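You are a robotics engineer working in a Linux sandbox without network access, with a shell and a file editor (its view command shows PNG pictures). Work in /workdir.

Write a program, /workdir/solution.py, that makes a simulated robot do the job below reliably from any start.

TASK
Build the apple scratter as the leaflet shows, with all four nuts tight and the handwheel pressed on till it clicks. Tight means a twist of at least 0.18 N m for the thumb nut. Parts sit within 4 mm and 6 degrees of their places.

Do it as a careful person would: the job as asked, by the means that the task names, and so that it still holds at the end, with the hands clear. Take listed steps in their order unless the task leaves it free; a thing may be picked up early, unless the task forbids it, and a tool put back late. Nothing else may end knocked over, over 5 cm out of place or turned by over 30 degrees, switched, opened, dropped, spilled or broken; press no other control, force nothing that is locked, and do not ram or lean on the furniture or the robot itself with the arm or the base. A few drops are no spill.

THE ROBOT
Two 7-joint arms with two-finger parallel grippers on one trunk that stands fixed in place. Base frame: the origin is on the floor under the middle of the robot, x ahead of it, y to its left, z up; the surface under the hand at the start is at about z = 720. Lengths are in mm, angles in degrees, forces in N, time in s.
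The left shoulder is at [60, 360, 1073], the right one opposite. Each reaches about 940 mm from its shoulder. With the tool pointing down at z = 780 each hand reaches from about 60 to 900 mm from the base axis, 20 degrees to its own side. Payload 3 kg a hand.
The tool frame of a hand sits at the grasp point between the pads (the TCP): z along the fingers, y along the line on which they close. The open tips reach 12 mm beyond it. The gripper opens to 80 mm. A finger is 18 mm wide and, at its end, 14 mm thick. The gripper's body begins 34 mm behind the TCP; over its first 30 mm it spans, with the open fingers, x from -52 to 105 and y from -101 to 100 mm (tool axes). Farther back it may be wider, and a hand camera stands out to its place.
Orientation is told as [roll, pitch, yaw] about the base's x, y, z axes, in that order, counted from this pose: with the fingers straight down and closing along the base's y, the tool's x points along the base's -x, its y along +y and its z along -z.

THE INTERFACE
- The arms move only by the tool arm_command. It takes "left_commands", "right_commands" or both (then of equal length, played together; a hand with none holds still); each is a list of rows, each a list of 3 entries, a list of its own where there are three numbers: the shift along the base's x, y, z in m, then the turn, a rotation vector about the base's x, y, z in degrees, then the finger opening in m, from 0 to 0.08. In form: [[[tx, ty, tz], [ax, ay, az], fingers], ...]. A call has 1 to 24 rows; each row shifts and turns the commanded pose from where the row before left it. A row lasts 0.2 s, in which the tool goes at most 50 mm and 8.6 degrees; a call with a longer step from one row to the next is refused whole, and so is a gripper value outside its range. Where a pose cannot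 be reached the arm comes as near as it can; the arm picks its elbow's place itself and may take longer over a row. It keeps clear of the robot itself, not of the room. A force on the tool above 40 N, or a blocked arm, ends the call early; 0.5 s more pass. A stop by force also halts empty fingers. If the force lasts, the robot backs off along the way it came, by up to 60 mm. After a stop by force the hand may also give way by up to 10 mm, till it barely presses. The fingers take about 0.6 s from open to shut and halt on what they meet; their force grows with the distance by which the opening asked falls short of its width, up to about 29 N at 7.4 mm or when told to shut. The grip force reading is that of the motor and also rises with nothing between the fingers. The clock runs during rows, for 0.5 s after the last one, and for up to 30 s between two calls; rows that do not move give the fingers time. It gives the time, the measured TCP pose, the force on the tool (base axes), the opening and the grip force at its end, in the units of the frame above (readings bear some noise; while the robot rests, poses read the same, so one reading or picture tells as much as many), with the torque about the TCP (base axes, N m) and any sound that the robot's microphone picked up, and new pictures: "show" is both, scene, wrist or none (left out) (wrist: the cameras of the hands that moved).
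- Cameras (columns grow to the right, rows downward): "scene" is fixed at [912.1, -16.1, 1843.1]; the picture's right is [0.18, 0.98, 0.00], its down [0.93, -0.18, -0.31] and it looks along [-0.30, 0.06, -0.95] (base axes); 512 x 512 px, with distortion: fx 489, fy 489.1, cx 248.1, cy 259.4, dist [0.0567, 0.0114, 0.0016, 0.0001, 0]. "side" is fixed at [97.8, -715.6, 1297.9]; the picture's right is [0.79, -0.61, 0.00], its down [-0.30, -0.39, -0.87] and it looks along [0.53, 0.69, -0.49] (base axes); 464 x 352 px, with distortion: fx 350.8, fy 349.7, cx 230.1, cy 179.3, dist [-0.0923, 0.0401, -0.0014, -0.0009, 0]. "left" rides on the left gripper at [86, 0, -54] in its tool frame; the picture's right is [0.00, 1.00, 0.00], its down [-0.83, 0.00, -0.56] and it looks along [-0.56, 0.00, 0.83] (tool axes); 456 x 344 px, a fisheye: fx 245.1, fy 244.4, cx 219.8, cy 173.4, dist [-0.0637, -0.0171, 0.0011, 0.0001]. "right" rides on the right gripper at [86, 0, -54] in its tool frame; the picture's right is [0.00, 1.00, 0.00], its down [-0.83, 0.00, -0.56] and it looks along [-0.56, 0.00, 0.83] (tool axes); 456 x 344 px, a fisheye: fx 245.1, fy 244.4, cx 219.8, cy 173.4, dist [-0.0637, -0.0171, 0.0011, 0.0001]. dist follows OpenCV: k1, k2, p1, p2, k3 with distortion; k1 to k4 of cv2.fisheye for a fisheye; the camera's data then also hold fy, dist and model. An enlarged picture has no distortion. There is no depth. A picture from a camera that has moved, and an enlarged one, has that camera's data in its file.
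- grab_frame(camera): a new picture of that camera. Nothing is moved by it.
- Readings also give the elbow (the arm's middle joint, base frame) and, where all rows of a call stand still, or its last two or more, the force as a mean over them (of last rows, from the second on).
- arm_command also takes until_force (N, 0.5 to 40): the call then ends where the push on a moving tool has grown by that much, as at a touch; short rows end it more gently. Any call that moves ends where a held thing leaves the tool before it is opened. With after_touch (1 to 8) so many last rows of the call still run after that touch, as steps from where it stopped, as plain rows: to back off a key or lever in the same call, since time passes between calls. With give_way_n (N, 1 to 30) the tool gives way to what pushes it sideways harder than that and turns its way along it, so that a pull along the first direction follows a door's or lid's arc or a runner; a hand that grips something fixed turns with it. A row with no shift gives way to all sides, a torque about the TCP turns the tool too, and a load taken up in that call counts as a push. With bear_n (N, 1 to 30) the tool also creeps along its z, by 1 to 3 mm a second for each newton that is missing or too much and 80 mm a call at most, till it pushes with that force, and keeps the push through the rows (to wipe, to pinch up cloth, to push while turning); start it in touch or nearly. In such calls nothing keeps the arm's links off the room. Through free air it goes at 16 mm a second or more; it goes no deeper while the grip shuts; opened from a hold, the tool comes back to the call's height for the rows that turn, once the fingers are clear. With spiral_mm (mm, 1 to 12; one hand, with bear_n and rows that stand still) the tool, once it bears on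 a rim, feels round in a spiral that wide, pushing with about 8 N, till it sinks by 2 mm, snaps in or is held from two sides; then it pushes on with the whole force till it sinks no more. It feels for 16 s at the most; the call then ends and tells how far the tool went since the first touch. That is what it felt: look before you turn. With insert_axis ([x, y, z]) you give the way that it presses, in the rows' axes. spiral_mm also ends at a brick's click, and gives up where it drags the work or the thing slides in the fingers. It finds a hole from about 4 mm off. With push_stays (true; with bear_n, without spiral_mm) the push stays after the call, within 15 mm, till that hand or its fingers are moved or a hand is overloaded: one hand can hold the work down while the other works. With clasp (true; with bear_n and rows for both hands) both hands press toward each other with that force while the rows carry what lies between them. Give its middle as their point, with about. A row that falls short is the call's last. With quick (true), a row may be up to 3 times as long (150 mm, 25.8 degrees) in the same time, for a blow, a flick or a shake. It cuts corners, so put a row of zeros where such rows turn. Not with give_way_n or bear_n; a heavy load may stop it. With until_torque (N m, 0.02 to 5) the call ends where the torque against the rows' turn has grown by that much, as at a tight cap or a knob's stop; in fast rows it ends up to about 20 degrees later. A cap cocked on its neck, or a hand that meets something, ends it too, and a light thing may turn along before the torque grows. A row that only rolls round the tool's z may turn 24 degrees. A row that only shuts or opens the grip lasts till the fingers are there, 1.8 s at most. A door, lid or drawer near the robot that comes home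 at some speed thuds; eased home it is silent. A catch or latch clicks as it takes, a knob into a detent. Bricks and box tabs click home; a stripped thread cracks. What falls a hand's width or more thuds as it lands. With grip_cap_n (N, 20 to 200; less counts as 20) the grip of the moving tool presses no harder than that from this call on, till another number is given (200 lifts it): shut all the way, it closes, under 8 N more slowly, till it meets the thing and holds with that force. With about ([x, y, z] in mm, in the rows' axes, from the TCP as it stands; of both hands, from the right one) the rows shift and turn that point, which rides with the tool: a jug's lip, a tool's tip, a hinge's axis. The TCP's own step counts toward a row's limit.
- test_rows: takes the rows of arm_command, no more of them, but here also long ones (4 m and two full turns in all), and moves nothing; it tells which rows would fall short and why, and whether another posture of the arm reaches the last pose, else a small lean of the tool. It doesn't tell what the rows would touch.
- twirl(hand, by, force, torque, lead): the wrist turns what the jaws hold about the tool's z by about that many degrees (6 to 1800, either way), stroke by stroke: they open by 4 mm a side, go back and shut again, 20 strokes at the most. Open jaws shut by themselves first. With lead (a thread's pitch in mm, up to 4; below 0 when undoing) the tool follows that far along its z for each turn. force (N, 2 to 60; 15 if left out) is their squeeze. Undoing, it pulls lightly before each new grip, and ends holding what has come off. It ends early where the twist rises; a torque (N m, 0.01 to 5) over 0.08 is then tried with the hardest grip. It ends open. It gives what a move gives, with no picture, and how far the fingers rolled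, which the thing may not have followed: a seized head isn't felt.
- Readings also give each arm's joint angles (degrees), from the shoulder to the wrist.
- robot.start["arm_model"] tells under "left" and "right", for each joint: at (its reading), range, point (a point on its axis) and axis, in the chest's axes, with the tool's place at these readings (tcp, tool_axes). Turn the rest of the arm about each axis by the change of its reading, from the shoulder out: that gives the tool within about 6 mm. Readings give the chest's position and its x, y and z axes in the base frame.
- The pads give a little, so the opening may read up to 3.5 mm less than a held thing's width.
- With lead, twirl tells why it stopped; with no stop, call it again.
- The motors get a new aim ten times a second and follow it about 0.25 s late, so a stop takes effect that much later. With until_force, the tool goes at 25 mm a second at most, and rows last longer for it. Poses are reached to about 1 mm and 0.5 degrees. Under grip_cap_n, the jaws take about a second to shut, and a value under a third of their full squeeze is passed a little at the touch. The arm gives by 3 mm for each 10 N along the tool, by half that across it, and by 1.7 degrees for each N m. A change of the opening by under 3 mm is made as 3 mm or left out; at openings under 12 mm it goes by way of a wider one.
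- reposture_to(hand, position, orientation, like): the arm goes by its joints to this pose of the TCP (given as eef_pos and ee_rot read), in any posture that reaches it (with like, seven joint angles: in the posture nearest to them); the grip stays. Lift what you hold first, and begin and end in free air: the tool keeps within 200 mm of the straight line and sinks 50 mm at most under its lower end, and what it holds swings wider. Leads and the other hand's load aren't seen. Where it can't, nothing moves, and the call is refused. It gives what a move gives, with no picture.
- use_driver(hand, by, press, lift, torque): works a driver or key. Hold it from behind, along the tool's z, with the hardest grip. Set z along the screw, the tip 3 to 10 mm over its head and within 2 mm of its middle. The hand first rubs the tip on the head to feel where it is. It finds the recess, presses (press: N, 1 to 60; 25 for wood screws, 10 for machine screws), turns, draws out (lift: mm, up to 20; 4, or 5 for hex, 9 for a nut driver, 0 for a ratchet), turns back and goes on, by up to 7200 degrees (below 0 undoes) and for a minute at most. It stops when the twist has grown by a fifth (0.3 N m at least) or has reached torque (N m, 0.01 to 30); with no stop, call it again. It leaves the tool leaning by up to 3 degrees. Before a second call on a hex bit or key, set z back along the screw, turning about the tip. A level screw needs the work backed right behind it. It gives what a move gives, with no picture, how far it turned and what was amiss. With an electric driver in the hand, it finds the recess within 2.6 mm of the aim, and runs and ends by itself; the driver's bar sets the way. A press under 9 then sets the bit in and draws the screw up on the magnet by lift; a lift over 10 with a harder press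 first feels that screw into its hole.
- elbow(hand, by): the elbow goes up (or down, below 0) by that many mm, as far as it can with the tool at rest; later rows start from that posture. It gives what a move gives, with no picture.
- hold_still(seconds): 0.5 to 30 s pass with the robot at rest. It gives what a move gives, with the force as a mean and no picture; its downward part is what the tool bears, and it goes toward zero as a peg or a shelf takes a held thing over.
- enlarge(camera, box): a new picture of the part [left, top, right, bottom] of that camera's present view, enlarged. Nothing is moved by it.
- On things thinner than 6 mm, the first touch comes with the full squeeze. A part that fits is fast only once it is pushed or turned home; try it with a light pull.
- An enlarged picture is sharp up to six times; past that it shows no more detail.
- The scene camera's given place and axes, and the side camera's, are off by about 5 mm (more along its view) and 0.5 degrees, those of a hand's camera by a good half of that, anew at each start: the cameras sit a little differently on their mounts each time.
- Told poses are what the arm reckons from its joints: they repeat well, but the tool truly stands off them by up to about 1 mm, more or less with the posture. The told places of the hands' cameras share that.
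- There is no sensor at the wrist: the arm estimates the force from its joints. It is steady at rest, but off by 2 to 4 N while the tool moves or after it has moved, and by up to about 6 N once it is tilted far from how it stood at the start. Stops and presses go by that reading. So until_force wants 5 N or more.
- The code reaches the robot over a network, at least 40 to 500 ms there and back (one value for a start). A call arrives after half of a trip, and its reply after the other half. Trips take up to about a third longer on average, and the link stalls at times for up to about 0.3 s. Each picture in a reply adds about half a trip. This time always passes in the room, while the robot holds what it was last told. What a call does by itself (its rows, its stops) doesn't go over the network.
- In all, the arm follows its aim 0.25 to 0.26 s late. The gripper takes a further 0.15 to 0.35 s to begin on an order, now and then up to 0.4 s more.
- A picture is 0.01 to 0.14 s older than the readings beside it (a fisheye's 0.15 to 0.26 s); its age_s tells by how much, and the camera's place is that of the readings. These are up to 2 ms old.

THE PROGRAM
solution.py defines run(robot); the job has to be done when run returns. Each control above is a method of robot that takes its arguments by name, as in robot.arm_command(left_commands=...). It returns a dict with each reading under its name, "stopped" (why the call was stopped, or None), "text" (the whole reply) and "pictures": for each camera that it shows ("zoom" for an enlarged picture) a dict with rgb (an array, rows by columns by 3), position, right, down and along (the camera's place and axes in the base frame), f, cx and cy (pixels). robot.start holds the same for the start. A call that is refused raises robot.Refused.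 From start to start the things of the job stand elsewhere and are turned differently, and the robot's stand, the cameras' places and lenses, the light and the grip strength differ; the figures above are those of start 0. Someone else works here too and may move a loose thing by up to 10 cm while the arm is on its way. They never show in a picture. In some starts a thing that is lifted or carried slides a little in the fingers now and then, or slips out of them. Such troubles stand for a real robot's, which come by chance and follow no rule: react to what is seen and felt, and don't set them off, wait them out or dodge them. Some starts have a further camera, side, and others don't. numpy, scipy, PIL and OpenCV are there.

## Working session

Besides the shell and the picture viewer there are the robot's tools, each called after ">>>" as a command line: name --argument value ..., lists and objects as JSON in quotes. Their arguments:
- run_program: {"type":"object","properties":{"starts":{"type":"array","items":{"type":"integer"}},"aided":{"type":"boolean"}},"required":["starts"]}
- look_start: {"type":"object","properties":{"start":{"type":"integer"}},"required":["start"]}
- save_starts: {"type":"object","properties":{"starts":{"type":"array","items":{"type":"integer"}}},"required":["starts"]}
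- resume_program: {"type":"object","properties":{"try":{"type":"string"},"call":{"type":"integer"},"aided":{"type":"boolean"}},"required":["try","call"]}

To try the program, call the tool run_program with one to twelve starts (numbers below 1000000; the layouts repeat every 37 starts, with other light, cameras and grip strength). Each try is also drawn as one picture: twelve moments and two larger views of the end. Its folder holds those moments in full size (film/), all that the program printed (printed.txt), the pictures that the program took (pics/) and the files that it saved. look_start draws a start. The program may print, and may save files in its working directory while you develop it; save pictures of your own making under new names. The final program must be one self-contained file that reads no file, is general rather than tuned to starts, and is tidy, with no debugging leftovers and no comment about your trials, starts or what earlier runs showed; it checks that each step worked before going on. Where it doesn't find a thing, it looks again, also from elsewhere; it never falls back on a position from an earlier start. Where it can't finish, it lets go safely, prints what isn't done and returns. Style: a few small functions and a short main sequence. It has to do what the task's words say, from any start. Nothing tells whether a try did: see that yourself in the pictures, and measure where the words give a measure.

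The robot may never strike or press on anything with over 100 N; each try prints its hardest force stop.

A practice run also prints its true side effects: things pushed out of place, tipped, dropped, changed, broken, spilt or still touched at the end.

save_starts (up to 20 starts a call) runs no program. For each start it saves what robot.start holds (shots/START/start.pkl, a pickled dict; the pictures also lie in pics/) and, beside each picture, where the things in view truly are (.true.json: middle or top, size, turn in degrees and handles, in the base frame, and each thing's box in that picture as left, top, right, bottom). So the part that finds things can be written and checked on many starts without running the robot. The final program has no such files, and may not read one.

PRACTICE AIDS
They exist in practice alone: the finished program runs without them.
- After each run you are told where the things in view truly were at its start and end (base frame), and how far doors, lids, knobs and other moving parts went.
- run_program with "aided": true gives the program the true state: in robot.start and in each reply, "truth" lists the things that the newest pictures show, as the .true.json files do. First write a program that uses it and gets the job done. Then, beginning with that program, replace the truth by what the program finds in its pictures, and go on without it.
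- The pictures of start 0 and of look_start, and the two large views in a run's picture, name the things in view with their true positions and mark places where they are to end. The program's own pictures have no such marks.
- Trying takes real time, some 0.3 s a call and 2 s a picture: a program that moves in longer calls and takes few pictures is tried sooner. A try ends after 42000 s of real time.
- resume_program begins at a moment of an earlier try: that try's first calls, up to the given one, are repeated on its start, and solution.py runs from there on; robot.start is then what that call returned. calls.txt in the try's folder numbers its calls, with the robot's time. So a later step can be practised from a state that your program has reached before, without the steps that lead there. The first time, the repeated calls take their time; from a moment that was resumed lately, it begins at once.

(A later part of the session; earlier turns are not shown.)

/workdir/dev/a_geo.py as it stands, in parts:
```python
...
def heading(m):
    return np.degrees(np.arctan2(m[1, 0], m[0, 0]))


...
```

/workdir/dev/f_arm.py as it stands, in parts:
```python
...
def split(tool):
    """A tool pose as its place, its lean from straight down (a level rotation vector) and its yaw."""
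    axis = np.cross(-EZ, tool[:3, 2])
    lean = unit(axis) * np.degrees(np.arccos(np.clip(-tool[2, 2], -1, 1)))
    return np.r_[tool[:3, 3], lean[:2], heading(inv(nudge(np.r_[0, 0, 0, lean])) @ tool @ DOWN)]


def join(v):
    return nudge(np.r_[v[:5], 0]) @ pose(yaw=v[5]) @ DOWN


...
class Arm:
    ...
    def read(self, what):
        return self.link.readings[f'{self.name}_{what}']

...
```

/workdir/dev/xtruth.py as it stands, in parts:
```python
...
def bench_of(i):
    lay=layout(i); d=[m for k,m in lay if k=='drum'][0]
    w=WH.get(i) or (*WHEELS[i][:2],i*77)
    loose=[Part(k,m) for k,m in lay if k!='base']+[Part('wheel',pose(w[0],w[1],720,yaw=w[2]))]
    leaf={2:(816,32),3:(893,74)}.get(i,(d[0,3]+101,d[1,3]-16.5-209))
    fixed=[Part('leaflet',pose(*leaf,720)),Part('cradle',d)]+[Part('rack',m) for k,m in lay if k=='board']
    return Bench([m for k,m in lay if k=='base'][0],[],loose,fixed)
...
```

>>> run_program --starts '[1]' --aided true

```text
start 1: the program ran to its end; ended at 63 s after 23 calls; force stops 0; side effects: none; picture: runs/021_start1/film.png
truly, at the start (base frame, mm): scratter base middle [550.0, 1.0, 801.0], turned -78.0 degrees; pulp dish middle [655.0, 433.0, 735.0], turned -121.0 degrees; oak cheek middle [555.0, 154.0, 770.0], turned -93.0 degrees; top rail middle [546.0, -150.0, 731.0], turned -90.0 degrees; bronze bush middle [355.0, -71.0, 733.0], turned -122.0 degrees; oak cheek middle [575.0, 206.0, 770.0], turned 92.0 degrees; top rail middle [628.0, -227.0, 731.0], turned -94.0 degrees; bronze bush middle [486.0, -286.0, 733.0], turned -120.0 degrees; breast board middle [550.0, 300.0, 768.0], turned 0.0 degrees; breast board middle [550.0, 260.0, 768.0], turned 0.0 degrees; studded drum middle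 [741.0, 209.0, 758.0], turned 180.0 degrees; green hopper middle [525.0, -425.0, 751.0], turned 89.0 degrees; thumb nut middle [721.0, -57.0, 731.0], turned -161.0 degrees; thumb nut middle [849.0, 239.0, 731.0], turned -64.0 degrees; thumb nut middle [589.0, -292.0, 731.0], turned -79.0 degrees; thumb nut middle [794.0, -46.0, 731.0], turned -93.0 degrees
truly, at the end (base frame, mm): scratter base middle [550.0, 1.0, 801.0], turned -78.0 degrees; pulp dish middle [655.0, 433.0, 735.0], turned -121.0 degrees; oak cheek middle [555.0, 154.0, 770.0], turned -93.0 degrees; top rail middle [546.0, -150.0, 731.0], turned -90.0 degrees; bronze bush middle [355.0, -71.0, 733.0], turned -122.0 degrees; oak cheek middle [575.0, 206.0, 770.0], turned 92.0 degrees; top rail middle [628.0, -227.0, 731.0], turned -94.0 degrees; bronze bush middle [486.0, -286.0, 733.0], turned -120.0 degrees; breast board middle [550.0, 300.0, 768.0], turned 0.0 degrees; breast board middle [550.0, 260.0, 768.0], turned 0.0 degrees; studded drum middle [741.0, 209.0, 758.0], turned 180.0 degrees; green hopper middle [525.0, -425.0, 751.0], turned 89.0 degrees; thumb nut middle [721.0, -57.0, 731.0], turned -161.0 degrees; thumb nut middle [849.0, 239.0, 731.0], turned -64.0 degrees; thumb nut middle [589.0, -292.0, 731.0], turned -79.0 degrees; thumb nut middle [794.0, -46.0, 731.0], turned -93.0 degrees
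-12. 150.  -7.  64. -14.] elbow off [-13. -38.  -2.]
goal       t=25.5 [550. -50. 900.  -0.   0. -60.] [ 12.  20.  20. 120. -10.  42. 100.] elbow off [ 18. -30.  -2.]
park       t=29.1 [ 400. -480. 1081.    0.    0.    0.] [ -8. -34. -11. 150.  -6.  65. -14.] elbow off [-12. -36.  -3.]
goal       t=36.0 [ 800. -199.  900.    0.  -30.  180.] [  13.   39.   -2.   98.  -19.   14. -151.] elbow off [ 0.  0. -0.]
elbow      t=37.0 [ 800. -199.  900.    0.  -30.  180.] [  13.   39.   -2.   99.  -19.   14. -151.] elbow off [ 0.  0. -1.]
time_s: 37.0
left_eef_pos: [399.4, 480.1, 1080.5]
left_ee_rot: [0.0, 0.0, 0.0]
left_force: [0.7, 0.1, 0.3]
left_ft_torque: [0.09, -0.04, -0.14]
left_f
goal       t=40.8 [700.  -0. 931.  -0.   0. 100.] [ 36.  42.  -9.  78.   6.  61. -74.] elbow off [-9. 16. -2.]
elbow      t=41.6 [700.  -0. 931.  -0.   0. 100.] [ 36.  42.  -9.  78.   6.  61. -74.] elbow off [-9. 16. -2.]
repost     t=42.7 [700.  -1. 931.  -0.   0. 100.] [ 29.  42.   0.  78.  -0.  61. -71.] elbow off [ 0. -0. -1.]
goal       t=45.7 [340. 160. 900.   0.  -0.  90.] [ 56.  20.   6. 118.  -3.  41. -26.] elbow off [10. -5. -0.]
elbow      t=46.6 [340. 160. 900.   0.  -0.  90.] [ 56.  20.   6. 118.  -3.  41. -26.] elbow off [ 9. -5. -0.]
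repost     t=47.5 [340. 160. 900.   0.  -0.  90.] [ 59.  20.   3. 118.  -2.  41. -27.] elbow off [ 4. -2. -0.]
goal       t=52.3 [550. -49. 900.  -0.  -0. -60.] [ 58.  21. -26. 120.  14.  41.  83.] elbow off [-25.  39.  -4.]
elbow      t=53.2 [550. -50. 900.  -0.  -0. -60.] [ 58.  21. -26. 120.  14.  41.  83.] elbow off [-25.  39.  -4.]
repost     t=54.8 [549. -50. 900.  -0.   0. -60.] [ 33.  19.  -1. 121.   0.  41.  92.] elbow off [-1.  1. -0.]
time_s: 54.8
left_eef_pos: [399.5, 480.1, 1080.5]
left_ee_rot: [0.0, 0.0, 0.0]
left_force: [0.3, 0.5, 0.2]
left_ft_torque: [0.13, 0.17, -0.4]
left_fin
repark     t=57.9 [ 400. -480. 1080.    0.   -0.   -0.] [  6. -37. -23. 150. -15.  66.  -6.] elbow off [-24. -83. -10.]
far        t=61.3 [ 825. -480. 1080.   -0.    0.    0.] [ -3.  58. -18.  28.  15.  95. -12.] elbow off [  3.   3. -11.]
time_s: 61.3
left_eef_pos: [399.3, 480.2, 1080.6]
left_ee_rot: [0.0, 0.0, 0.0]
left_force: [0.8, 0.2, 0.1]
left_ft_torque: [0.05, 0.06, -0.11]
left_finger_gap: 80.0
left_grip_force: 0.1
left_joint angles: [-6.0, -35.0, -12.2, 150.0, -7.8, 64.6, -12.7]
left_elbow: [-57.0, 365.0, 1378.1]
right_eef_pos
back 100   t=63.0 [ 725. -480. 1080.   -0.    0.    0.] [  8.  24. -22.  86.   9.  72. -16.] elbow off [ 6. 32. -3.]
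```

```bash
cd /workdir && cat > /tmp/steps.py <<'E'
import re,sys
for f in sys.argv[1:]:
    print('==',f); cur=''
    for l in open(f'/workdir/runs/{f}/log.txt'):
        m=re.match(r'\[(\d+) (\d+)s\] +(.*)',l)
        if not m: continue
        c,t,r=m.groups(); w=r.split()
        if w[0] in('FIT','STAGE','TIGHTEN'):
            if cur: print(cur)
            cur=f'{c} {t}s {w[0][0]} {w[1]} {w[2][0]} {w[4] if w[0]!="TIGHTEN" else ""}'
        elif w[0]=='TROUBLE': cur+=' !!'+r[8:]
        elif w[0][0]=='#':
            ms=re.findall(r'm=([\d.]+)',r); vs=[[float(x) for x in v.split()] for v in re.findall(r'\[([^\]]*)\]',r)]
            if w[1]=='sight': cur+=f' | sight {ms[0]}'
            if w[1]=='feel':
                k=int(float(ms[1])>float(ms[0])+.02); big=max(map(abs,vs[k])); cur+=f' f{ms[k][1:]}'+(f'({big:.1f})' if big>1.2 else '')
            if w[1]=='aim': cur+=f' a{ms[0][1:]}'+(f'({max(map(abs,vs[0])):.1f})' if max(map(abs,vs[0]))>1.5 else '')
            if w[1]=='seen_off_seat': cur+=f' seen {ms[1]} '+' '.join('%.1f'%(b-a) for a,b in zip(vs[0][:3],vs[1][:3]))
        elif w[0]=='off': cur+=' <%.1f>'%float(re.findall(r'\[([^\]]*)\]',r)[0].split()[2])
        elif 'STOP' in w and 'twirl' not in r: cur+=' S' if 'as much as was asked' in r else ' STOP:'+r[r.index('STOP')+5:][:70]
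    print(cur)
E
python3 /tmp/steps.py 020_start1 | head -18;  python3 /tmp/steps.py 020_start16 | grep -v " T "; python3 - <<'E'
exec(open('/workdir/dev/dv.py').read()); exec(open('/workdir/dev/xtruth.py').read())
print(sorted((round(bench_of(i).base[0,3]),round(bench_of(i).base[1,3]),round(heading(bench_of(i).base)),i) for i in range(37))[:12])
E
```

```text
== 020_start1
41 71s S rail r 11.9 | sight 0.92 f.94 f.93 | sight 0.94
63 130s S nut r 9.0 | sight 0.87 f.86 f.87 STOP:stopped in row 9 (right hand): the force on the tool passed its limit  | sight 0.86
80 170s S nut l 8.9 | sight 0.83 f.85(1.8) f.87 S | sight 0.89
101 220s F dish l 7.8 | sight 0.86 f.85 f.82 a.81 a.82 a.82 f.78 <0.8> S f.79 <-0.4> seen 0.87 -0.6 -0.1 -0.5
132 276s F cheek l 10.9 | sight 0.89 f.86 f.91 a.76 a.78 a.77 f.91 <137.2> f.90 <-0.5> seen 0.86 -0.2 0.0 -0.0
168 346s F cheek r 11.8 | sight 0.90 f.88 f.89 a.66 a.66 a.67 f.90 <136.8> S f.90 <1.0> seen 0.86 0.5 -0.7 0.3
208 427s F bush r 5.9 | sight 0.91 f.89 f.91 a.71 a.72 a.70 f.89 <22.7> S f.98 <0.0> seen 0.85 -0.0 0.8 -0.6
243 492s F bush r 5.9 | sight 0.89 f.88 f.89 a.70 a.69 a.70 f.89 <22.4> f.97 <0.6> seen 0.76 -0.3 0.3 0.5
280 561s F board l 8.6 | sight 0.87 f.96 f.92 a.75 a.75 a.73 f.92 <56.4> S f.93 <-0.3> seen 0.92 -0.5 0.1 -0.6
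309 614s F board l 11.9 | sight 0.88 f.97 f.94 a.77 a.76 a.77 f.95 <56.0> f.94 <-0.2> seen 0.95 0.1 0.2 -0.2
343 678s F drum l 10.9 | sight 0.76 f.75(1.3) f.72 a.74 a.72 a.71 f.75 <32.6> f.78 <1.3> seen 0.63 -0.4 0.4 -0.6
379 742s F rail r 4.9 | sight 0.91 f.92 f.94 a.73 a.73 a.74 f.92 <37.4> S f.92 <0.5> seen 0.88 0.1 -0.1 -0.5
413 807s F rail r 4.9 | sight 0.84 f.93 f.95 a.72 a.72 a.71 f.95 <37.5> S f.93 <0.7> seen 0.89 -0.2 0.1 0.5
441 856s F hopper r 11.9 | sight 0.76 f.66(1.4) f.69 a.73 a.76 a.76 f.70 <15.2> S f.61 <1.2> seen 0.75 0.8 -0.2 0.3
476 919s F nut r 10.0 | sight 0.86 f.94 f.92 a.71 a.73 a.73 S f.93 <6.9>
505 976s T [ 6 
583 1240s F nut l 9.9 | sight 0.86 f.93 f.91 a.66(1.6) a.67 a.67 S f.92 <7.4>
== 020_start16
38 67s F dish l 7.9 | sight 0.77 f.83 f.80 a.79 a.80 a.79 f.77 <1.2> S f.80 <0.0> seen 0.84 -0.3 -0.1 -0.2
69 133s F cheek l 11.9 | sight 0.89 f.92 f.94 a.73 a.73 a.73 f.93 <137.0> S f.84 <0.4> seen 0.86 0.4 -0.2 0.3
105 202s F cheek l 11.9 | sight 0.86 f.91 f.93 a.73 a.75 a.74 f.92 <137.1> S f.89 <-0.4> seen 0.88 0.5 0.8 -0.1
138 263s F bush r 5.9 | sight 0.85 f.86 f.89 a.72 a.74 a.74 f.86 <22.5> S f.97 <0.4> seen 0.77 0.1 0.1 0.3
179 340s F bush r 5.9 | sight 0.90 f.88 f.86 a.72 a.71 a.71 f.83 <22.2> f.95 <-0.4> seen 0.91 -0.4 -0.3 -1.0
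208 392s F board l 8.9 | sight 0.88 f.96 f.94 a.72 a.71 a.72 f.95 <56.0> S f.94 <0.6> seen 0.89 -0.2 0.1 -0.3
241 456s F board l 11.9 | sight 0.87 f.96 f.93 a.79 a.78 a.78 f.92 <56.4> f.94 <-0.3> seen 0.90 0.3 0.3 -0.4
271 511s F drum l 11.9 | sight 0.71 f.67(3.2) f.76 a.63 a.67 a.68 f.77 <31.7> S f.77 <1.0> seen 0.65 -0.6 0.7 -0.2
301 564s F rail l 4.9 | sight 0.77 f.90(1.4) f.94 a.71 a.73 a.72 f.94 <37.6> S f.91 <0.4> seen 0.86 0.3 0.7 0.3
336 630s F rail r 4.8 | sight 0.89 f.93 f.94 a.76 a.77 a.76 f.94 <37.3> S f.92 <0.9> seen 0.87 -0.6 0.1 0.4
371 696s F hopper r 12.0 | sight 0.73 f.59 f.68 a.62 a.65 a.66 f.65 <14.8> S f.61 <0.2> seen 0.73 0.2 0.3 -0.4
405 757s F nut l 10.0 | sight 0.86 f.94 f.92 a.70 a.71 a.70 S f.92 <10.2> <10.2> f.93 a.71 a.71 S f.93 <10.5> <10.5> f.92 a.72 a.71 S f.93 <11.3> <11.3> f.92 a.71 a.72 S f.92 <7.3>
561 1127s F nut r 9.9 | sight 0.84 f.89 f.91 a.69 a.69 a.69 S f.91 <7.3>
644 1355s F nut l 5.2 | sight 0.87 f.91 f.95 a.74 a.77 a.75 S f.95 <7.6>
729 1609s F nut l 3.3 | sight 0.85 f.91 f.90 a.72 a.72 a.73 S f.93 <7.5>
[(384, -56, -114, 16), (512, 4, 77, 11), (517, 21, -95, 2), (526, -100, -86, 27), (537, -54, -86, 22), (541, -81, -95, 32), (550, 1, -78, 1), (561, -35, -89, 10), (562, 54, -85, 19), (577, 115, -91, 9), (578, -34, -88, 34), (583, -4, -82, 31)]
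```

```bash
cd /workdir; ls; ls dev; wc -l dev/[a-w]_*.py; cat build.sh; cat dev/a_geo.py dev/f_arm.py
```

```text
__pycache__
build.sh
dev
mont.py
pics
runs
shots
solution.py
start0
tab.py
a_geo.py
b_shape.py
c_parts.py
d_edge.py
dv.py
e2.py
e3.py
e4.py
e_find.py
f_arm.py
g_plan.py
h_look.py
i_act.py
j_main.py
ortho.py
x1.py
x2.py
x2a.py
x3.py
x4.py
x5.py
xdbg.py
xlib.py
xlog.py
xtruth.py
   66 dev/a_geo.py
  120 dev/b_shape.py
  118 dev/c_parts.py
  185 dev/d_edge.py
  124 dev/e_find.py
  135 dev/f_arm.py
  245 dev/g_plan.py
  104 dev/h_look.py
  275 dev/i_act.py
   53 dev/j_main.py
 1425 total
#!/bin/bash
# build.sh [extra files]: concatenates the modules
cd /workdir; cat dev/[a-w]_*.py "$@" > solution.py; python3 -m py_compile solution.py
"""Builds the apple scratter of the leaflet. Lengths are in mm, angles in degrees, poses are 4 x 4 matrices."""
import collections
import contextlib
import functools
import itertools

import cv2
import numpy as np
from scipy.spatial import ConvexHull, cKDTree
from scipy.spatial.transform import Rotation

TABLE = 720.0
HANDS = ('left', 'right')
EX, EY, EZ = np.eye(3)


class Trouble(Exception):
    """A step did not work."""


# ---------------------------------------------------------------- poses

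def pose(x=0, y=0, z=0, roll=0, pitch=0, yaw=0):
    m = np.eye(4)
    m[:3, :3] = Rotation.from_euler('xyz', [roll, pitch, yaw], degrees=True).as_matrix()
    m[:3, 3] = x, y, z
    return m


def inv(m):
    return np.linalg.inv(m)


def carry(m, points):
    return np.asarray(points, float) @ m[:3, :3].T + m[:3, 3]


def unit(v):
    return v / (np.linalg.norm(v, axis=-1, keepdims=True) + 1e-12)


def nudge(step):
    """The pose that shifts by step[:3] and turns by the rotation vector step[3:]."""
    m = pose(*step[:3])
    m[:3, :3] = Rotation.from_rotvec(step[3:], degrees=True).as_matrix()
    return m


def as_step(m):
    return np.r_[m[:3, 3], Rotation.from_matrix(m[:3, :3]).as_rotvec(degrees=True)]


def heading(m):
    return np.degrees(np.arctan2(m[1, 0], m[0, 0]))


def tilt(m):
    return np.degrees(np.arccos(np.clip(m[2, 2], -1, 1)))


def raised(m, height):
    return pose(z=height) @ m


DOWN = pose(pitch=180)
MOUNT = pose(86.3, 0, -54.5, pitch=-34.23) @ pose(yaw=90)


# ---------------------------------------------------------------- the arms

def split(tool):
    """A tool pose as its place, its lean from straight down (a level rotation vector) and its yaw."""
    axis = np.cross(-EZ, tool[:3, 2])
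    lean = unit(axis) * np.degrees(np.arccos(np.clip(-tool[2, 2], -1, 1)))
    return np.r_[tool[:3, 3], lean[:2], heading(inv(nudge(np.r_[0, 0, 0, lean])) @ tool @ DOWN)]


def join(v):
    return nudge(np.r_[v[:5], 0]) @ pose(yaw=v[5]) @ DOWN


class Link:
    """The robot and its latest readings."""

    def __init__(self, robot):
        self.robot, self.readings, self.sounds = robot, dict(robot.start), ''

    def call(self, name, **arguments):
        reply = getattr(self.robot, name)(**arguments)
        self.readings.update(reply)
        self.sounds += str(reply.get('heard') or '')
        return reply


class Arm:
    def __init__(self, link, name):
        self.link, self.name = link, name
        self.side = 1 if name == 'left' else -1
        model = link.robot.start['arm_model'][name]
        self.shoulder = np.add(model['point'][0], link.robot.start['chest position'])
        self.lens = link.robot.start['pictures'][name]
        self.mount_error = Item([], np.eye(4), (3, 3, 3, 0.4, 0.4, 0.4))
        self.opening, self.shifts, self.failed = 80.0, [], []
        self.load, self.way = None, EZ

    def read(self, what):
        return self.link.readings[f'{self.name}_{what}']

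    @property
    def tool(self):
        return pose(*self.read('eef_pos'), *self.read('ee_rot')) @ DOWN

    def posture(self, tool):
        """Roughly where the wrist and the elbow would be, with the elbow up, and the last joint's angle."""
        hub, elbow = tool[:3, 3] - 207 * tool[:3, 2], self.shoulder + 150 * EZ
        for _ in range(3):
            back = unit(np.cross(tool[:3, 2], np.cross(elbow - hub, tool[:3, 2])))
            wrist = hub + 88 * back
            span, way = np.linalg.norm(wrist - self.shoulder), unit(wrist - self.shoulder)
            out = min(327, (span ** 2 + 327 ** 2 - 393 ** 2) / (2 * span))
            elbow = self.shoulder + out * way + np.sqrt(327 ** 2 - out ** 2) * unit(EZ - way[2] * way)
        twist = self.side * np.degrees(np.arctan2(back @ tool[:3, 1], back @ tool[:3, 0]))
        return wrist, elbow, (twist + 225) % 360 - 225

    def wound(self, tool):
        """The tool's pose split up, with the yaw counted within the last joint's range."""
        v = split(tool)
        near = np.degrees(np.arctan2(*(v[:2] - self.shoulder[:2])[::-1])) + self.side * self.posture(tool)[2]
        v[5] = near + (v[5] - near + 180) % 360 - 180
        return v

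    def path(self, start, goal, pace=40.0):
        a, b = self.wound(start), self.wound(goal)
        turn = np.linalg.norm(b[3:5] - a[3:5]) + abs(b[5] - a[5])
        n = int(np.ceil(max(np.linalg.norm(b[:3] - a[:3]) / pace, turn / 8, 1)))
        shares = np.arange(1, n + 1) / n if n < 3 else np.r_[(np.arange(n) + 0.5) / n, 1]
        return [join(a + share * (b - a)) for share in shares]

    def rows(self, poses, start=None):
        poses = [self.tool if start is None else start] + list(poses)
        return [[((b[:3, 3] - a[:3, 3]) / 1000).tolist(), as_step(b @ inv(a))[3:].tolist(), self.opening / 1000]
                for a, b in zip(poses, poses[1:])]

    def send(self, poses, **options):
        """Runs through the poses; tells why the arm stopped early, if it did."""
        rows = self.rows(poses)
        for first in range(0, len(rows), 24):
            reply = self.link.call('arm_command', **{self.name + '_commands': rows[first:first + 24]}, **options)
            if reply['stopped']:
                return reply['stopped']
        return None

    def go(self, *goals, pace=40.0, rest=1, **options):
        poses = [self.tool]
        for goal in goals:
            poses += self.path(poses[-1], goal, pace)
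        return self.send(poses[1:] + poses[-1:] * rest, **options)

    def must_go(self, *goals, **options):
        stopped = self.go(*goals, **options)
        if stopped:
            raise Trouble(f'the {self.name} hand was stopped: {stopped}')

    def reaches(self, *goals):
        reply = self.link.call('test_rows', **{self.name + '_commands': self.rows(goals)})
        return 'every row is in reach' in reply['text']

    def settle(self, goal, within=0.35, tries=4):
        """Brings the tool to the goal closely; a fading shake frees the joints from their friction."""
        for _ in range(tries):
            error = as_step(inv(goal) @ self.tool)
            if np.abs(error[:3]).max() < within and np.abs(error[3:]).max() < 0.6 * within:
                return
            shake = [goal @ nudge(k * np.array([1.2, 1.2, 0, 0.4, 0.4, 0.7])) for k in (1, -0.75, 0.5, -0.3, 0.15, 0, 0)]
            self.send(self.path(self.tool, goal, 10) + shake)

    def fingers(self, opening, **options):
        self.opening = opening
        self.send([self.tool] * 3, **options)
        return self.read('finger_gap')

    def view(self, picture):
        """The told places of camera and tool differ by a steady shift, which is taken off the camera's."""
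        self.shifts.append(View(picture).tool[:3, 3] - self.tool[:3, 3])
        place = picture['position'] - np.median(self.shifts, axis=0)
        return View({**picture, 'position': place}, self.mount_error, self.read('finger_gap'))

    def look(self, points=None):
        """A picture of the hand's camera; enlarged around the points, if they leave room for that."""
        if points is None:
            return self.view(self.link.call('grab_frame', camera=self.name)['pictures'][self.name])
        camera = self.tool @ MOUNT
        wide = View({**self.lens, **dict(zip(('right', 'down', 'along', 'position'), camera[:3].T))}, self.mount_error)
        pixels, size = wide.project(points), np.array(wide.rgb.shape[1::-1])
        low, high = pixels.min(0).clip(0, size), pixels.max(0).clip(0, size)
        half = max((high - low).max() / 2 + 6, 38)
        if half > size[1] / 2:
            return self.look()
        middle = np.clip((low + high) / 2, half, size - half)
        box = np.r_[middle - half, middle + half].astype(int).tolist()
        return self.view(self.link.call('enlarge', camera=self.name, box=box)['pictures']['zoom'])
```

```bash
cd /workdir; cat dev/g_plan.py
```

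```text
# ---------------------------------------------------------------- planning

# The leaflet's steps, and the parts' places on the base, whose name plate is at -y.
STEPS = ('dish', 'cheek', 'cheek', 'bush', 'bush', 'board', 'board', 'drum', 'rail', 'rail', 'hopper',
         'nut', 'nut', 'nut', 'nut', 'wheel')
SEATS = dict(dish=[pose(z=15)], cheek=[pose(60, 0, 20), pose(-60, 0, 20, yaw=180)],
             bush=[pose(x, 0, 94) for x in (60, -60)], board=[pose(0, y, 60) for y in (38, -38)], drum=[pose(z=113)],
             rail=[pose(x, 0, 120) for x in (60, -60)], hopper=[pose(z=142)],
             nut=[pose(x, y, 150, yaw=-90 * np.sign(y)) for x, y in RODS], wheel=[pose(89.5, 0, 113, pitch=90)])
HALF_TURNS = [pose(), pose(yaw=180)]
ALL_ROUND = [pose(yaw=yaw) for yaw in range(0, 360, 15)]
SYMMETRIES = dict(dish=HALF_TURNS, cheek=[pose()], bush=HALF_TURNS, board=HALF_TURNS, rail=HALF_TURNS, nut=ALL_ROUND,
                  drum=[pose(roll=roll) for roll in (0, 10, -10, 20, -20)], hopper=HALF_TURNS, wheel=[pose()])
SEAT_TURNS = {**SYMMETRIES, 'nut': [pose(yaw=yaw) for yaw in range(-30, 31, 15)], 'wheel': ALL_ROUND}

# slack: how far off the hand may be when it shuts, since the shutting fingers then draw the part to their middle.
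Hold = collections.namedtuple('Hold', 'pose slack opening width cost')
Move = collections.namedtuple('Move', 'score arm part hold tool goal seat', defaults=[None] * 4)


def holds(places, yaws, opening, width, leans=(0,), slacks=((0, 0),), cost=0.0):
    """Ways to hold a part. A lean turns the tool about the fingers' line; above zero it raises the camera."""
    found = []
    for (x, y, z), yaw, lean, (aside, cant) in itertools.product(places, yaws, leans, slacks):
        gap = 80 if aside else opening
        sink = 12 * np.cos(np.radians(lean)) + 9 * np.sin(np.radians(abs(lean))) - 12
        height = max(z, 13.5 + (gap / 2 + 14) * np.radians(abs(cant))) if cant else z
        where = pose(x, y, height + sink, yaw=yaw) @ pose(np.clip(0.3 * lean, -6, 6), pitch=lean) @ DOWN
        found.append(Hold(where, pose(y=aside, roll=cant), gap, width,
                          cost + abs(lean) / 40 + abs(aside) / 48 + abs(cant) / 16))
    return found


# Holds by which a part can go into the scratter, and further ones by which it can be moved on the table.
FITTING = dict(dish=holds([(-41.2, -22, 25)], [90], 24, 3) + holds([(-41.2, 22, 25)], [-90], 24, 3)
               + holds([(0, -61.2, 25)], [0, 180], 24, 3, cost=0.5),
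               cheek=holds([(0, -23, 88)], [90], 30, 20) + holds([(0, 23, 88)], [-90], 30, 20),
               bush=holds([(0, 0, 23)], [90], 38, 26), board=holds([(0, 0, 70)], [0], 22, 8),
               drum=holds([(103, 0, 0)], [0], 30, 9.8),
               rail=holds([(0, -56, 15)], [90], 32, 20) + holds([(0, -56, 15)], [-90], 32, 20, cost=1),
               hopper=holds([(0, 0, 50)], [0], 80, 77.5), nut=holds([(0, 0, 22)], [0], 38, 26.4),
               wheel=holds([(0, 0, 22.5)], [0, 20, -20, 40, -40], 40, 26))
LEANS = (0, 10, -10, 20, -20, 15, -15, 25, -25, 30, 35, 40)
SLACKS = list(itertools.product((0, 24, -24), (0, 8, -8)))
FETCHING = dict(dish=holds([(-41.2, y, 25) for y in (-22, 0, 22)], [90, -90], 24, 3, LEANS[:5])
                + holds([(0, -61.2, 25)], [0, 180], 24, 3, LEANS[:5]),
                cheek=holds([(0, -23, 88), (0, 23, 88)], [90, -90], 30, 20, LEANS[:5]),
                bush=holds([(0, 0, 23)], [90], 38, 26, LEANS, SLACKS) + holds([(0, 0, 23)], [0], 44, 26, LEANS, SLACKS, 2),
                rail=holds([(0, 0, 15)], [90], 32, 20, LEANS, SLACKS)
                + holds([(0, -45, 15)], [90, -90], 32, 20, LEANS, SLACKS, 0.5)
                + holds([(0, -64, 15)], [90, -90], 32, 20, LEANS, SLACKS, 1.5),
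                hopper=FITTING['hopper'] + holds([(0, -35, 50)], [0, 180], 24, 5.2, LEANS[:5], cost=2),
                nut=holds([(0, 0, 21)], [0], 38, 26.4, LEANS, SLACKS), board=[], drum=[],
                wheel=holds([(0, 0, 22.5)], range(0, 360, 20), 40, 26, LEANS)
                + [hold for a in range(0, 360, 72)
                   for hold in holds([carry(pose(yaw=a), (32, 0, 13.5))], [a, a + 180], 16, 7.4, LEANS, cost=4)])
ENOUGH, AMPLE = 2.0, 12.0
SPOTS = np.array(list(itertools.product(range(340, 740, 20), range(-520, 521, 20))), float)


def cloud(parts):
    return np.vstack([carry(part.pose, part.shape.skin) for part in parts])


def from_line(points, a, b):
    share = np.clip((points - a) @ (b - a) / ((b - a) @ (b - a) + 1e-9), 0, 1)
    return np.linalg.norm(points - a - share[:, None] * (b - a), axis=1)


def freedom(arm, tool):
    """How far the arm is from the end of its reach and of its last joint's range, on the scale of a clearance."""
    wrist, _, twist = arm.posture(tool)
    span = np.linalg.norm(wrist - arm.shoulder)
    if any(np.abs(as_step(inv(tool) @ failed)).max() < 8 for failed in arm.failed):
        return -AMPLE
    return min((719 - span) / 2, (span - 170) / 3, (119 - twist) / 2, (twist + 209) / 2,
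               (arm.side * tool[1, 3] + 260) / 6, AMPLE)


def room(arm, tool, opening, points, way=EZ, wanted=-np.inf):
    """The least clearance of hand and wrist from the points and the table, at the tool's pose and on the way there."""
    least = freedom(arm, tool)
    if least < max(wanted, 0):
        return least if least >= 0 else least - AMPLE
    wrist, elbow, _ = arm.posture(tool)
    high = points[points[:, 2] > wrist[2] - 100]
    knuckle = wrist + 78 * unit(np.cross(tool[:3, 2], wrist - tool[:3, 3]))
    limbs = (*carry(tool, [(0, 0, -150), (0, 0, -245)]), 48), (wrist, knuckle, 54), (knuckle, elbow, 50)
    least = min(least, carry(tool, HAND[1].corners)[:, 2].min() - TABLE - 5,
                *(from_line(high, a, b).min(initial=999) - radius for a, b, radius in limbs))
    points = points[np.abs(points - tool[:3, 3]).max(1) < 220]
    for back in (0, 20, 45, 80) if least >= wanted else ():
        local = carry(inv(tool), points - back * way)
        local = local[((local > [-70, -115, -150]) & (local < [125, 115, 25])).all(1)]
        for shape, at in gripper(opening) if len(local) else ():
            clearance = shape.distance(carry(inv(at), local)).min()
            least = min(least, clearance if clearance > 0 else clearance - AMPLE / 2)
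    return least


def roomiest(arm, grasp, opening, where, turns, points, way=EZ, wanted=-np.inf):
    """The score and the pose of the turn that leaves most room; of equals, the one with the easiest posture."""
    best = -np.inf, where
    for turn in turns:
        tool = where @ turn @ grasp
        if np.linalg.norm(tool[:3, 3] - 207 * tool[:3, 2] - arm.shoulder) < 812 or best[0] == wanted == -np.inf:
            strain = abs(arm.posture(tool)[2] + 20) / 600 + tilt(turn) * way[2] / 10 + (1 - way[2]) * (1 - tool[2, 0]) * 3
            score = room(arm, tool, opening, points, way, max(wanted, best[0]) + strain) - strain
            best = max(best, (score, where @ turn), key=lambda option: option[0])
    return best


class Bench:
    """What stands where: the base, the (kind, pose on the base) built onto it, the loose parts and the fixtures."""

    def __init__(self, base, built=(), loose=(), fixed=()):
        self.base, self.built, self.loose, self.fixed = base, list(built), list(loose), list(fixed)
        self.untight = []

    def copy(self):
        return Bench(self.base, self.built, self.loose, self.fixed)

    def standing(self, stands=True):
        fixed = [part for part in self.fixed if stands or part.kind == 'leaflet']
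        return [Part('base', self.base)] + [Part(kind, self.base @ at) for kind, at in self.built] + fixed

    def things(self, but=None):
        return self.standing() + [part for part in self.loose if part is not but]

    def around(self):
        """The bodies that may hide the scratter."""
        return [part.body for part in self.fixed + self.loose]

    def scratter(self, spread=(2, 2, 0.7, 0.05, 0.05, 1)):
        return Item([(SHAPES[kind], at) for kind, at in [('base', np.eye(4))] + self.built], self.base, spread)

    def stand(self, where):
        self.base = pose(*where[:2, 3], np.clip(where[2, 3], TABLE - 1.5, TABLE + 1.5), yaw=heading(where))

    def free_seats(self, kind):
        taken = [at[:3, 3] for other, at in self.built if other == kind]
        return [seat for seat in SEATS[kind] if not any(np.linalg.norm(seat[:3, 3] - t) < 20 for t in taken)]

    def way(self, kind):
        """The direction from which such a part goes into its seat."""
        return self.base[:3, 0] if kind == 'wheel' else EZ


def take(arm, part, hold, points, wanted=-np.inf):
    """The best way to take the part up by this hold, as a move without a goal."""
    grasp = hold.pose @ hold.slack
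    score, turned = roomiest(arm, grasp, hold.opening, part.pose, SYMMETRIES[part.kind], points, EZ, wanted + hold.cost)
    own = carry(inv(grasp), part.shape.skin)
    if score > wanted and min(shape.distance(carry(inv(at), own)).min() for shape, at in gripper(hold.opening)) < -1.5:
        score = -np.inf
    return Move(score - hold.cost, arm, part, hold, turned @ grasp)


def put(move, where, turns, points, way=EZ):
    """The score and the pose of the best way to leave the part of the move there."""
    return roomiest(move.arm, move.hold.pose, min(80, move.hold.width + 12), where, turns, points, way)


def best_fitting(arms, bench, parts):
    """The move with most room that takes one of the parts to a free seat."""
    best, rank = None, -np.inf
    for part in parts:
        points = cloud(bench.things(but=part))
        moves = [take(arm, part, hold, points) for arm in arms for hold in FITTING[part.kind]]
        for move, seat in itertools.product(sorted(moves, key=lambda move: -move.score), bench.free_seats(part.kind)):
            if move.score + 0.1 * (move.score + AMPLE) > rank:
                score, goal = put(move, bench.base @ seat, SEAT_TURNS[part.kind], points, bench.way(part.kind))
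                worth = min(score, move.score) + 0.1 * (score + move.score)
                if worth > rank:
                    best, rank = move._replace(score=min(score, move.score), goal=goal, seat=inv(bench.base) @ goal), worth
    return best


def best_fetching(arms, bench, part):
    """The way with most room to take the part up by any hold."""
    points, best = cloud(bench.things(but=part)), Move(-AMPLE / 2, None, part)
    for hold, arm in itertools.product(sorted(FETCHING[part.kind], key=lambda hold: hold.cost), arms):
        if best.score < AMPLE - 2 - hold.cost:
            best = max(best, take(arm, part, hold, points, best.score), key=lambda move: move.score)
    return best


def free_spots(bench, part):
    """Poses on the table for the part; those well clear of everything and near the scratter come first."""
    tree, low = cKDTree(cloud(bench.things(but=part))[:, :2]), part.shape.skin[:, :2]
    footprint = low[np.unique((low / 20).round(), axis=0, return_index=True)[1]]
    yaws = np.arange(0, 360, 45)
    prints = np.array([SPOTS[:, None] + footprint @ pose(yaw=-yaw)[:2, :2] for yaw in yaws])
    gaps = tree.query(prints)[0].min(2)
    worth = np.minimum(gaps, 100) - 0.1 * np.linalg.norm(SPOTS - bench.base[:2, 3], axis=1)
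    worth[(gaps < 25) | (prints[..., 0].min(2) < 315) | (np.abs(prints[..., 1]).max(2) > 560)] = -np.inf
    while worth.max() > -np.inf:
        turn, spot = np.unravel_index(worth.argmax(), worth.shape)
        yield pose(*SPOTS[spot], TABLE, yaw=yaws[turn])
        worth[turn, np.linalg.norm(SPOTS - SPOTS[spot], axis=1) < 70] = -np.inf


def laid_out(arms, bench, move, later):
    """How well the part can be laid down where it is easy to fit later, and the move with that goal."""
    points, best = cloud(bench.things(but=move.part)), (-np.inf, move)
    for spot in itertools.islice(free_spots(bench, move.part), 120):
        score, goal = put(move, spot, [np.eye(4)], points)
        if score > best[0]:
            then = later.copy()
            then.loose.remove(move.part)
            score = min(score, best_fitting(arms, then, [Part(move.part.kind, goal)]).score + 3)
            best = max(best, (score, move._replace(goal=goal)), key=lambda option: option[0])
        if best[0] > AMPLE / 2:
            break
    return best


def awkward(arms, bench):
    """The moves that will lack room in their turn, each with the bench of that time."""
    bench = bench.copy()
    for kind in STEPS[len(bench.built):]:
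        move = best_fitting(arms, bench, [part for part in bench.loose if part.kind == kind])
        if move:
            if move.score < ENOUGH:
                yield move, bench.copy()
            bench.loose.remove(move.part)
            bench.built.append((kind, move.seat))


def next_move(arms, bench):
    """Lays out a part that lies awkwardly, if this is a good time for it; else fits the leaflet's next part."""
    fetches = [(best_fetching(arms, bench, direct.part), direct, later) for direct, later in awkward(arms, bench)]
    for move, direct, later in sorted(fetches, key=lambda entry: -entry[0].score):
        if move.arm and move.score > direct.score and (
                move.score >= ENOUGH or move.score >= best_fetching(arms, later, move.part).score):
            score, move = laid_out(arms, bench, move, later)
            if score > max(direct.score + 3, 0):
                return move
    kind = STEPS[len(bench.built)]
    move = best_fitting(arms, bench, [part for part in bench.loose if part.kind == kind])
    if not move or move.score < -AMPLE / 2:
        raise Trouble(f'no way to take a {kind} to its place')
    return move
```

```bash
cd /workdir; cat dev/h_look.py dev/j_main.py
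```

```text
# ---------------------------------------------------------------- looking round

def withdraw(arm, height=1010):
    """Backs the hand out the way it came, then lifts it above everything."""
    if arm.way[2] < 1:
        arm.go(pose(*70 * arm.way) @ arm.tool, pace=15)
    arm.way = EZ
    if arm.tool[2, 3] < height:
        arm.must_go(raised(arm.tool, height - arm.tool[2, 3]), pace=30, rest=0)


def park(arm):
    goal = pose(400, 480 * arm.side, 1080) @ DOWN
    if np.abs(as_step(inv(goal) @ arm.tool)).max() > 10:
        withdraw(arm)
        arm.opening = 80
        arm.must_go(goal, pace=48)


def alone(arms, arm):
    """Gets the other arm out of this one's way."""
    park(arms[arms[0] is arm])
    withdraw(arm, 0)
    return arm


def views_from(arm, stations):
    withdraw(arm)
    arm.opening, views = 80, []
    for station in stations:
        arm.must_go(station @ DOWN, pace=48, rest=3)
        views.append(arm.look())
    return views


def tour(arms, attempt):
    """Pictures of the whole bench; each attempt looks from other places."""
    yaw, ahead = ((0, 0), (-150, 20), (-70, 50), (70, 50))[attempt % 4]
    return [view for arm in arms for view in views_from(alone(arms, arm), [
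        pose(x + ahead, arm.side * y, 1080, yaw=arm.side * yaw) for x, y in ((360, 430), (640, 430), (640, 110), (360, 110))])]


def calibrate(arms, base):
    """Both cameras look down on the base from four sides, which tells how they sit on their mounts."""
    views = [view for arm in arms[::-1] for view in views_from(alone(arms, arm), [
        pose(*base[:2, 3], 1010, yaw=arm.side * yaw) for yaw in (80, 0, -80, -160)])]
    item = single('base', base, (3, 3, 0, 0, 0, 3))
    refine(views, [item], (), [arm.mount_error for arm in arms], rounds=(5, 4, 3, 2, 1.5, 1, 0.7))
    return item.pose, views


def by_name_plate(arm, base):
    """The base's pose, turned so that the bright name plate lies at -y."""
    for turned in sorted((base, base @ pose(yaw=180)), key=lambda where: abs(carry(where, (0, -190, 0))[0] - 470)):
        views_from(arm, [turned @ pose(0, -190, 290, yaw=90)])
        view = arm.look(carry(turned, [(-82, -105, 0), (82, -105, 20)]))
        middle, ends = (view.sample(carry(turned, np.stack(np.meshgrid(x, -105, np.arange(7, 16)), -1)[0]))[..., 1].mean()
                        for x in (np.arange(-36, 37), np.r_[-78:-52, 53:79]))
        if middle + 6 > 1.3 * (ends + 6):
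            return turned
        if middle + 6 < 1.15 * (ends + 6):
            return turned @ pose(yaw=180)
    raise Trouble('the name plate was not made out')


def find_loose(bench, views):
    """Finds the parts that are still to be fitted; tells whether all of them were found."""
    bench.loose, wanted = [], collections.Counter(STEPS[len(bench.built):])
    for kind in LOOKS:
        if wanted[kind]:
            bench.loose += find(kind, wanted[kind], views, bench.standing(stands=False) + bench.loose)
    for part in bench.loose:
        stand = dict(board='rack', drum='cradle').get(part.kind)
        if stand and not any(np.linalg.norm((other.pose - part.pose)[:3, 3]) < 15 for other in bench.fixed):
            bench.fixed.append(Part(stand, part.pose))
    return len(bench.loose) == sum(wanted.values())


def first_survey(arms):
    for attempt in range(4):
        views = tour(arms, attempt)
        for base in find('base', 1, views, []):
            where, close = calibrate(arms, base.pose)
            bench = Bench(by_name_plate(arms[0], where))
            bench.fixed = find('leaflet', 1, views + close, bench.standing())
            if not find_loose(bench, views + close):
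                survey(arms, bench, attempt + 1)
            return bench
    raise Trouble('the base was not found')


def survey(arms, bench, attempt):
    """Looks the bench over anew, and from elsewhere too while something is missing."""
    views = []
    for more in range(3):
        views += tour(arms, attempt + more)
        scratter = bench.scratter(FLAT)
        search(views, scratter, [], np.array([12, 12, 0, 0, 0, 4]), 1.5)
        refine(views, [scratter], rounds=(2, 1))
        bench.stand(scratter.pose)
        if find_loose(bench, views):
            return


# ---------------------------------------------------------------- the job

def carry_out(arms, bench, move):
    arm, kind = alone(arms, move.arm), move.part.kind
    pick(bench, move)
    if move.seat is None:
        return lay_down(arm, bench, move.goal)
    insert(arm, bench, move.seat)
    if kind == 'nut':
        return start_nut(arm, bench, move.seat)
    if kind == 'wheel':
        press_wheel(arms, arm, bench)
    confirm(arm, bench, kind, move.seat)


def build(arms, bench):
    for _ in range(3 * len(STEPS)):
        if bench.untight:
            tighten(arms, bench)
        elif len(bench.built) < len(STEPS):
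            carry_out(arms, bench, next_move(arms, bench))


def clear_hands(arms, bench):
    """Puts back what a hand still holds, and parks both arms."""
    for arm in sorted(arms, key=lambda arm: arm.load is not None):
        with contextlib.suppress(Trouble, arm.link.robot.Refused):
            if arm.load:
                check_grip(arm)
                withdraw(arm)
                lay_down(arm, bench, arm.load.home)
        with contextlib.suppress(Trouble, arm.link.robot.Refused):
            park(arm)


def run(robot):
    link, bench = Link(robot), None
    arms = [Arm(link, name) for name in HANDS]
    for attempt in range(10):
        try:
            if bench:
                survey(arms, bench, attempt - 1)
            bench = bench or first_survey(arms)
            build(arms, bench)
        except (Trouble, robot.Refused) as trouble:
            print('Trouble:', trouble)
        clear_hands(arms, bench)
        undone = ['a tight nut'] * bool(bench and bench.untight) + list(STEPS[len(bench.built) if bench else 0:])
        if not undone:
            return print('The scratter is built.')
    print('Not done:', ', '.join(undone))
```

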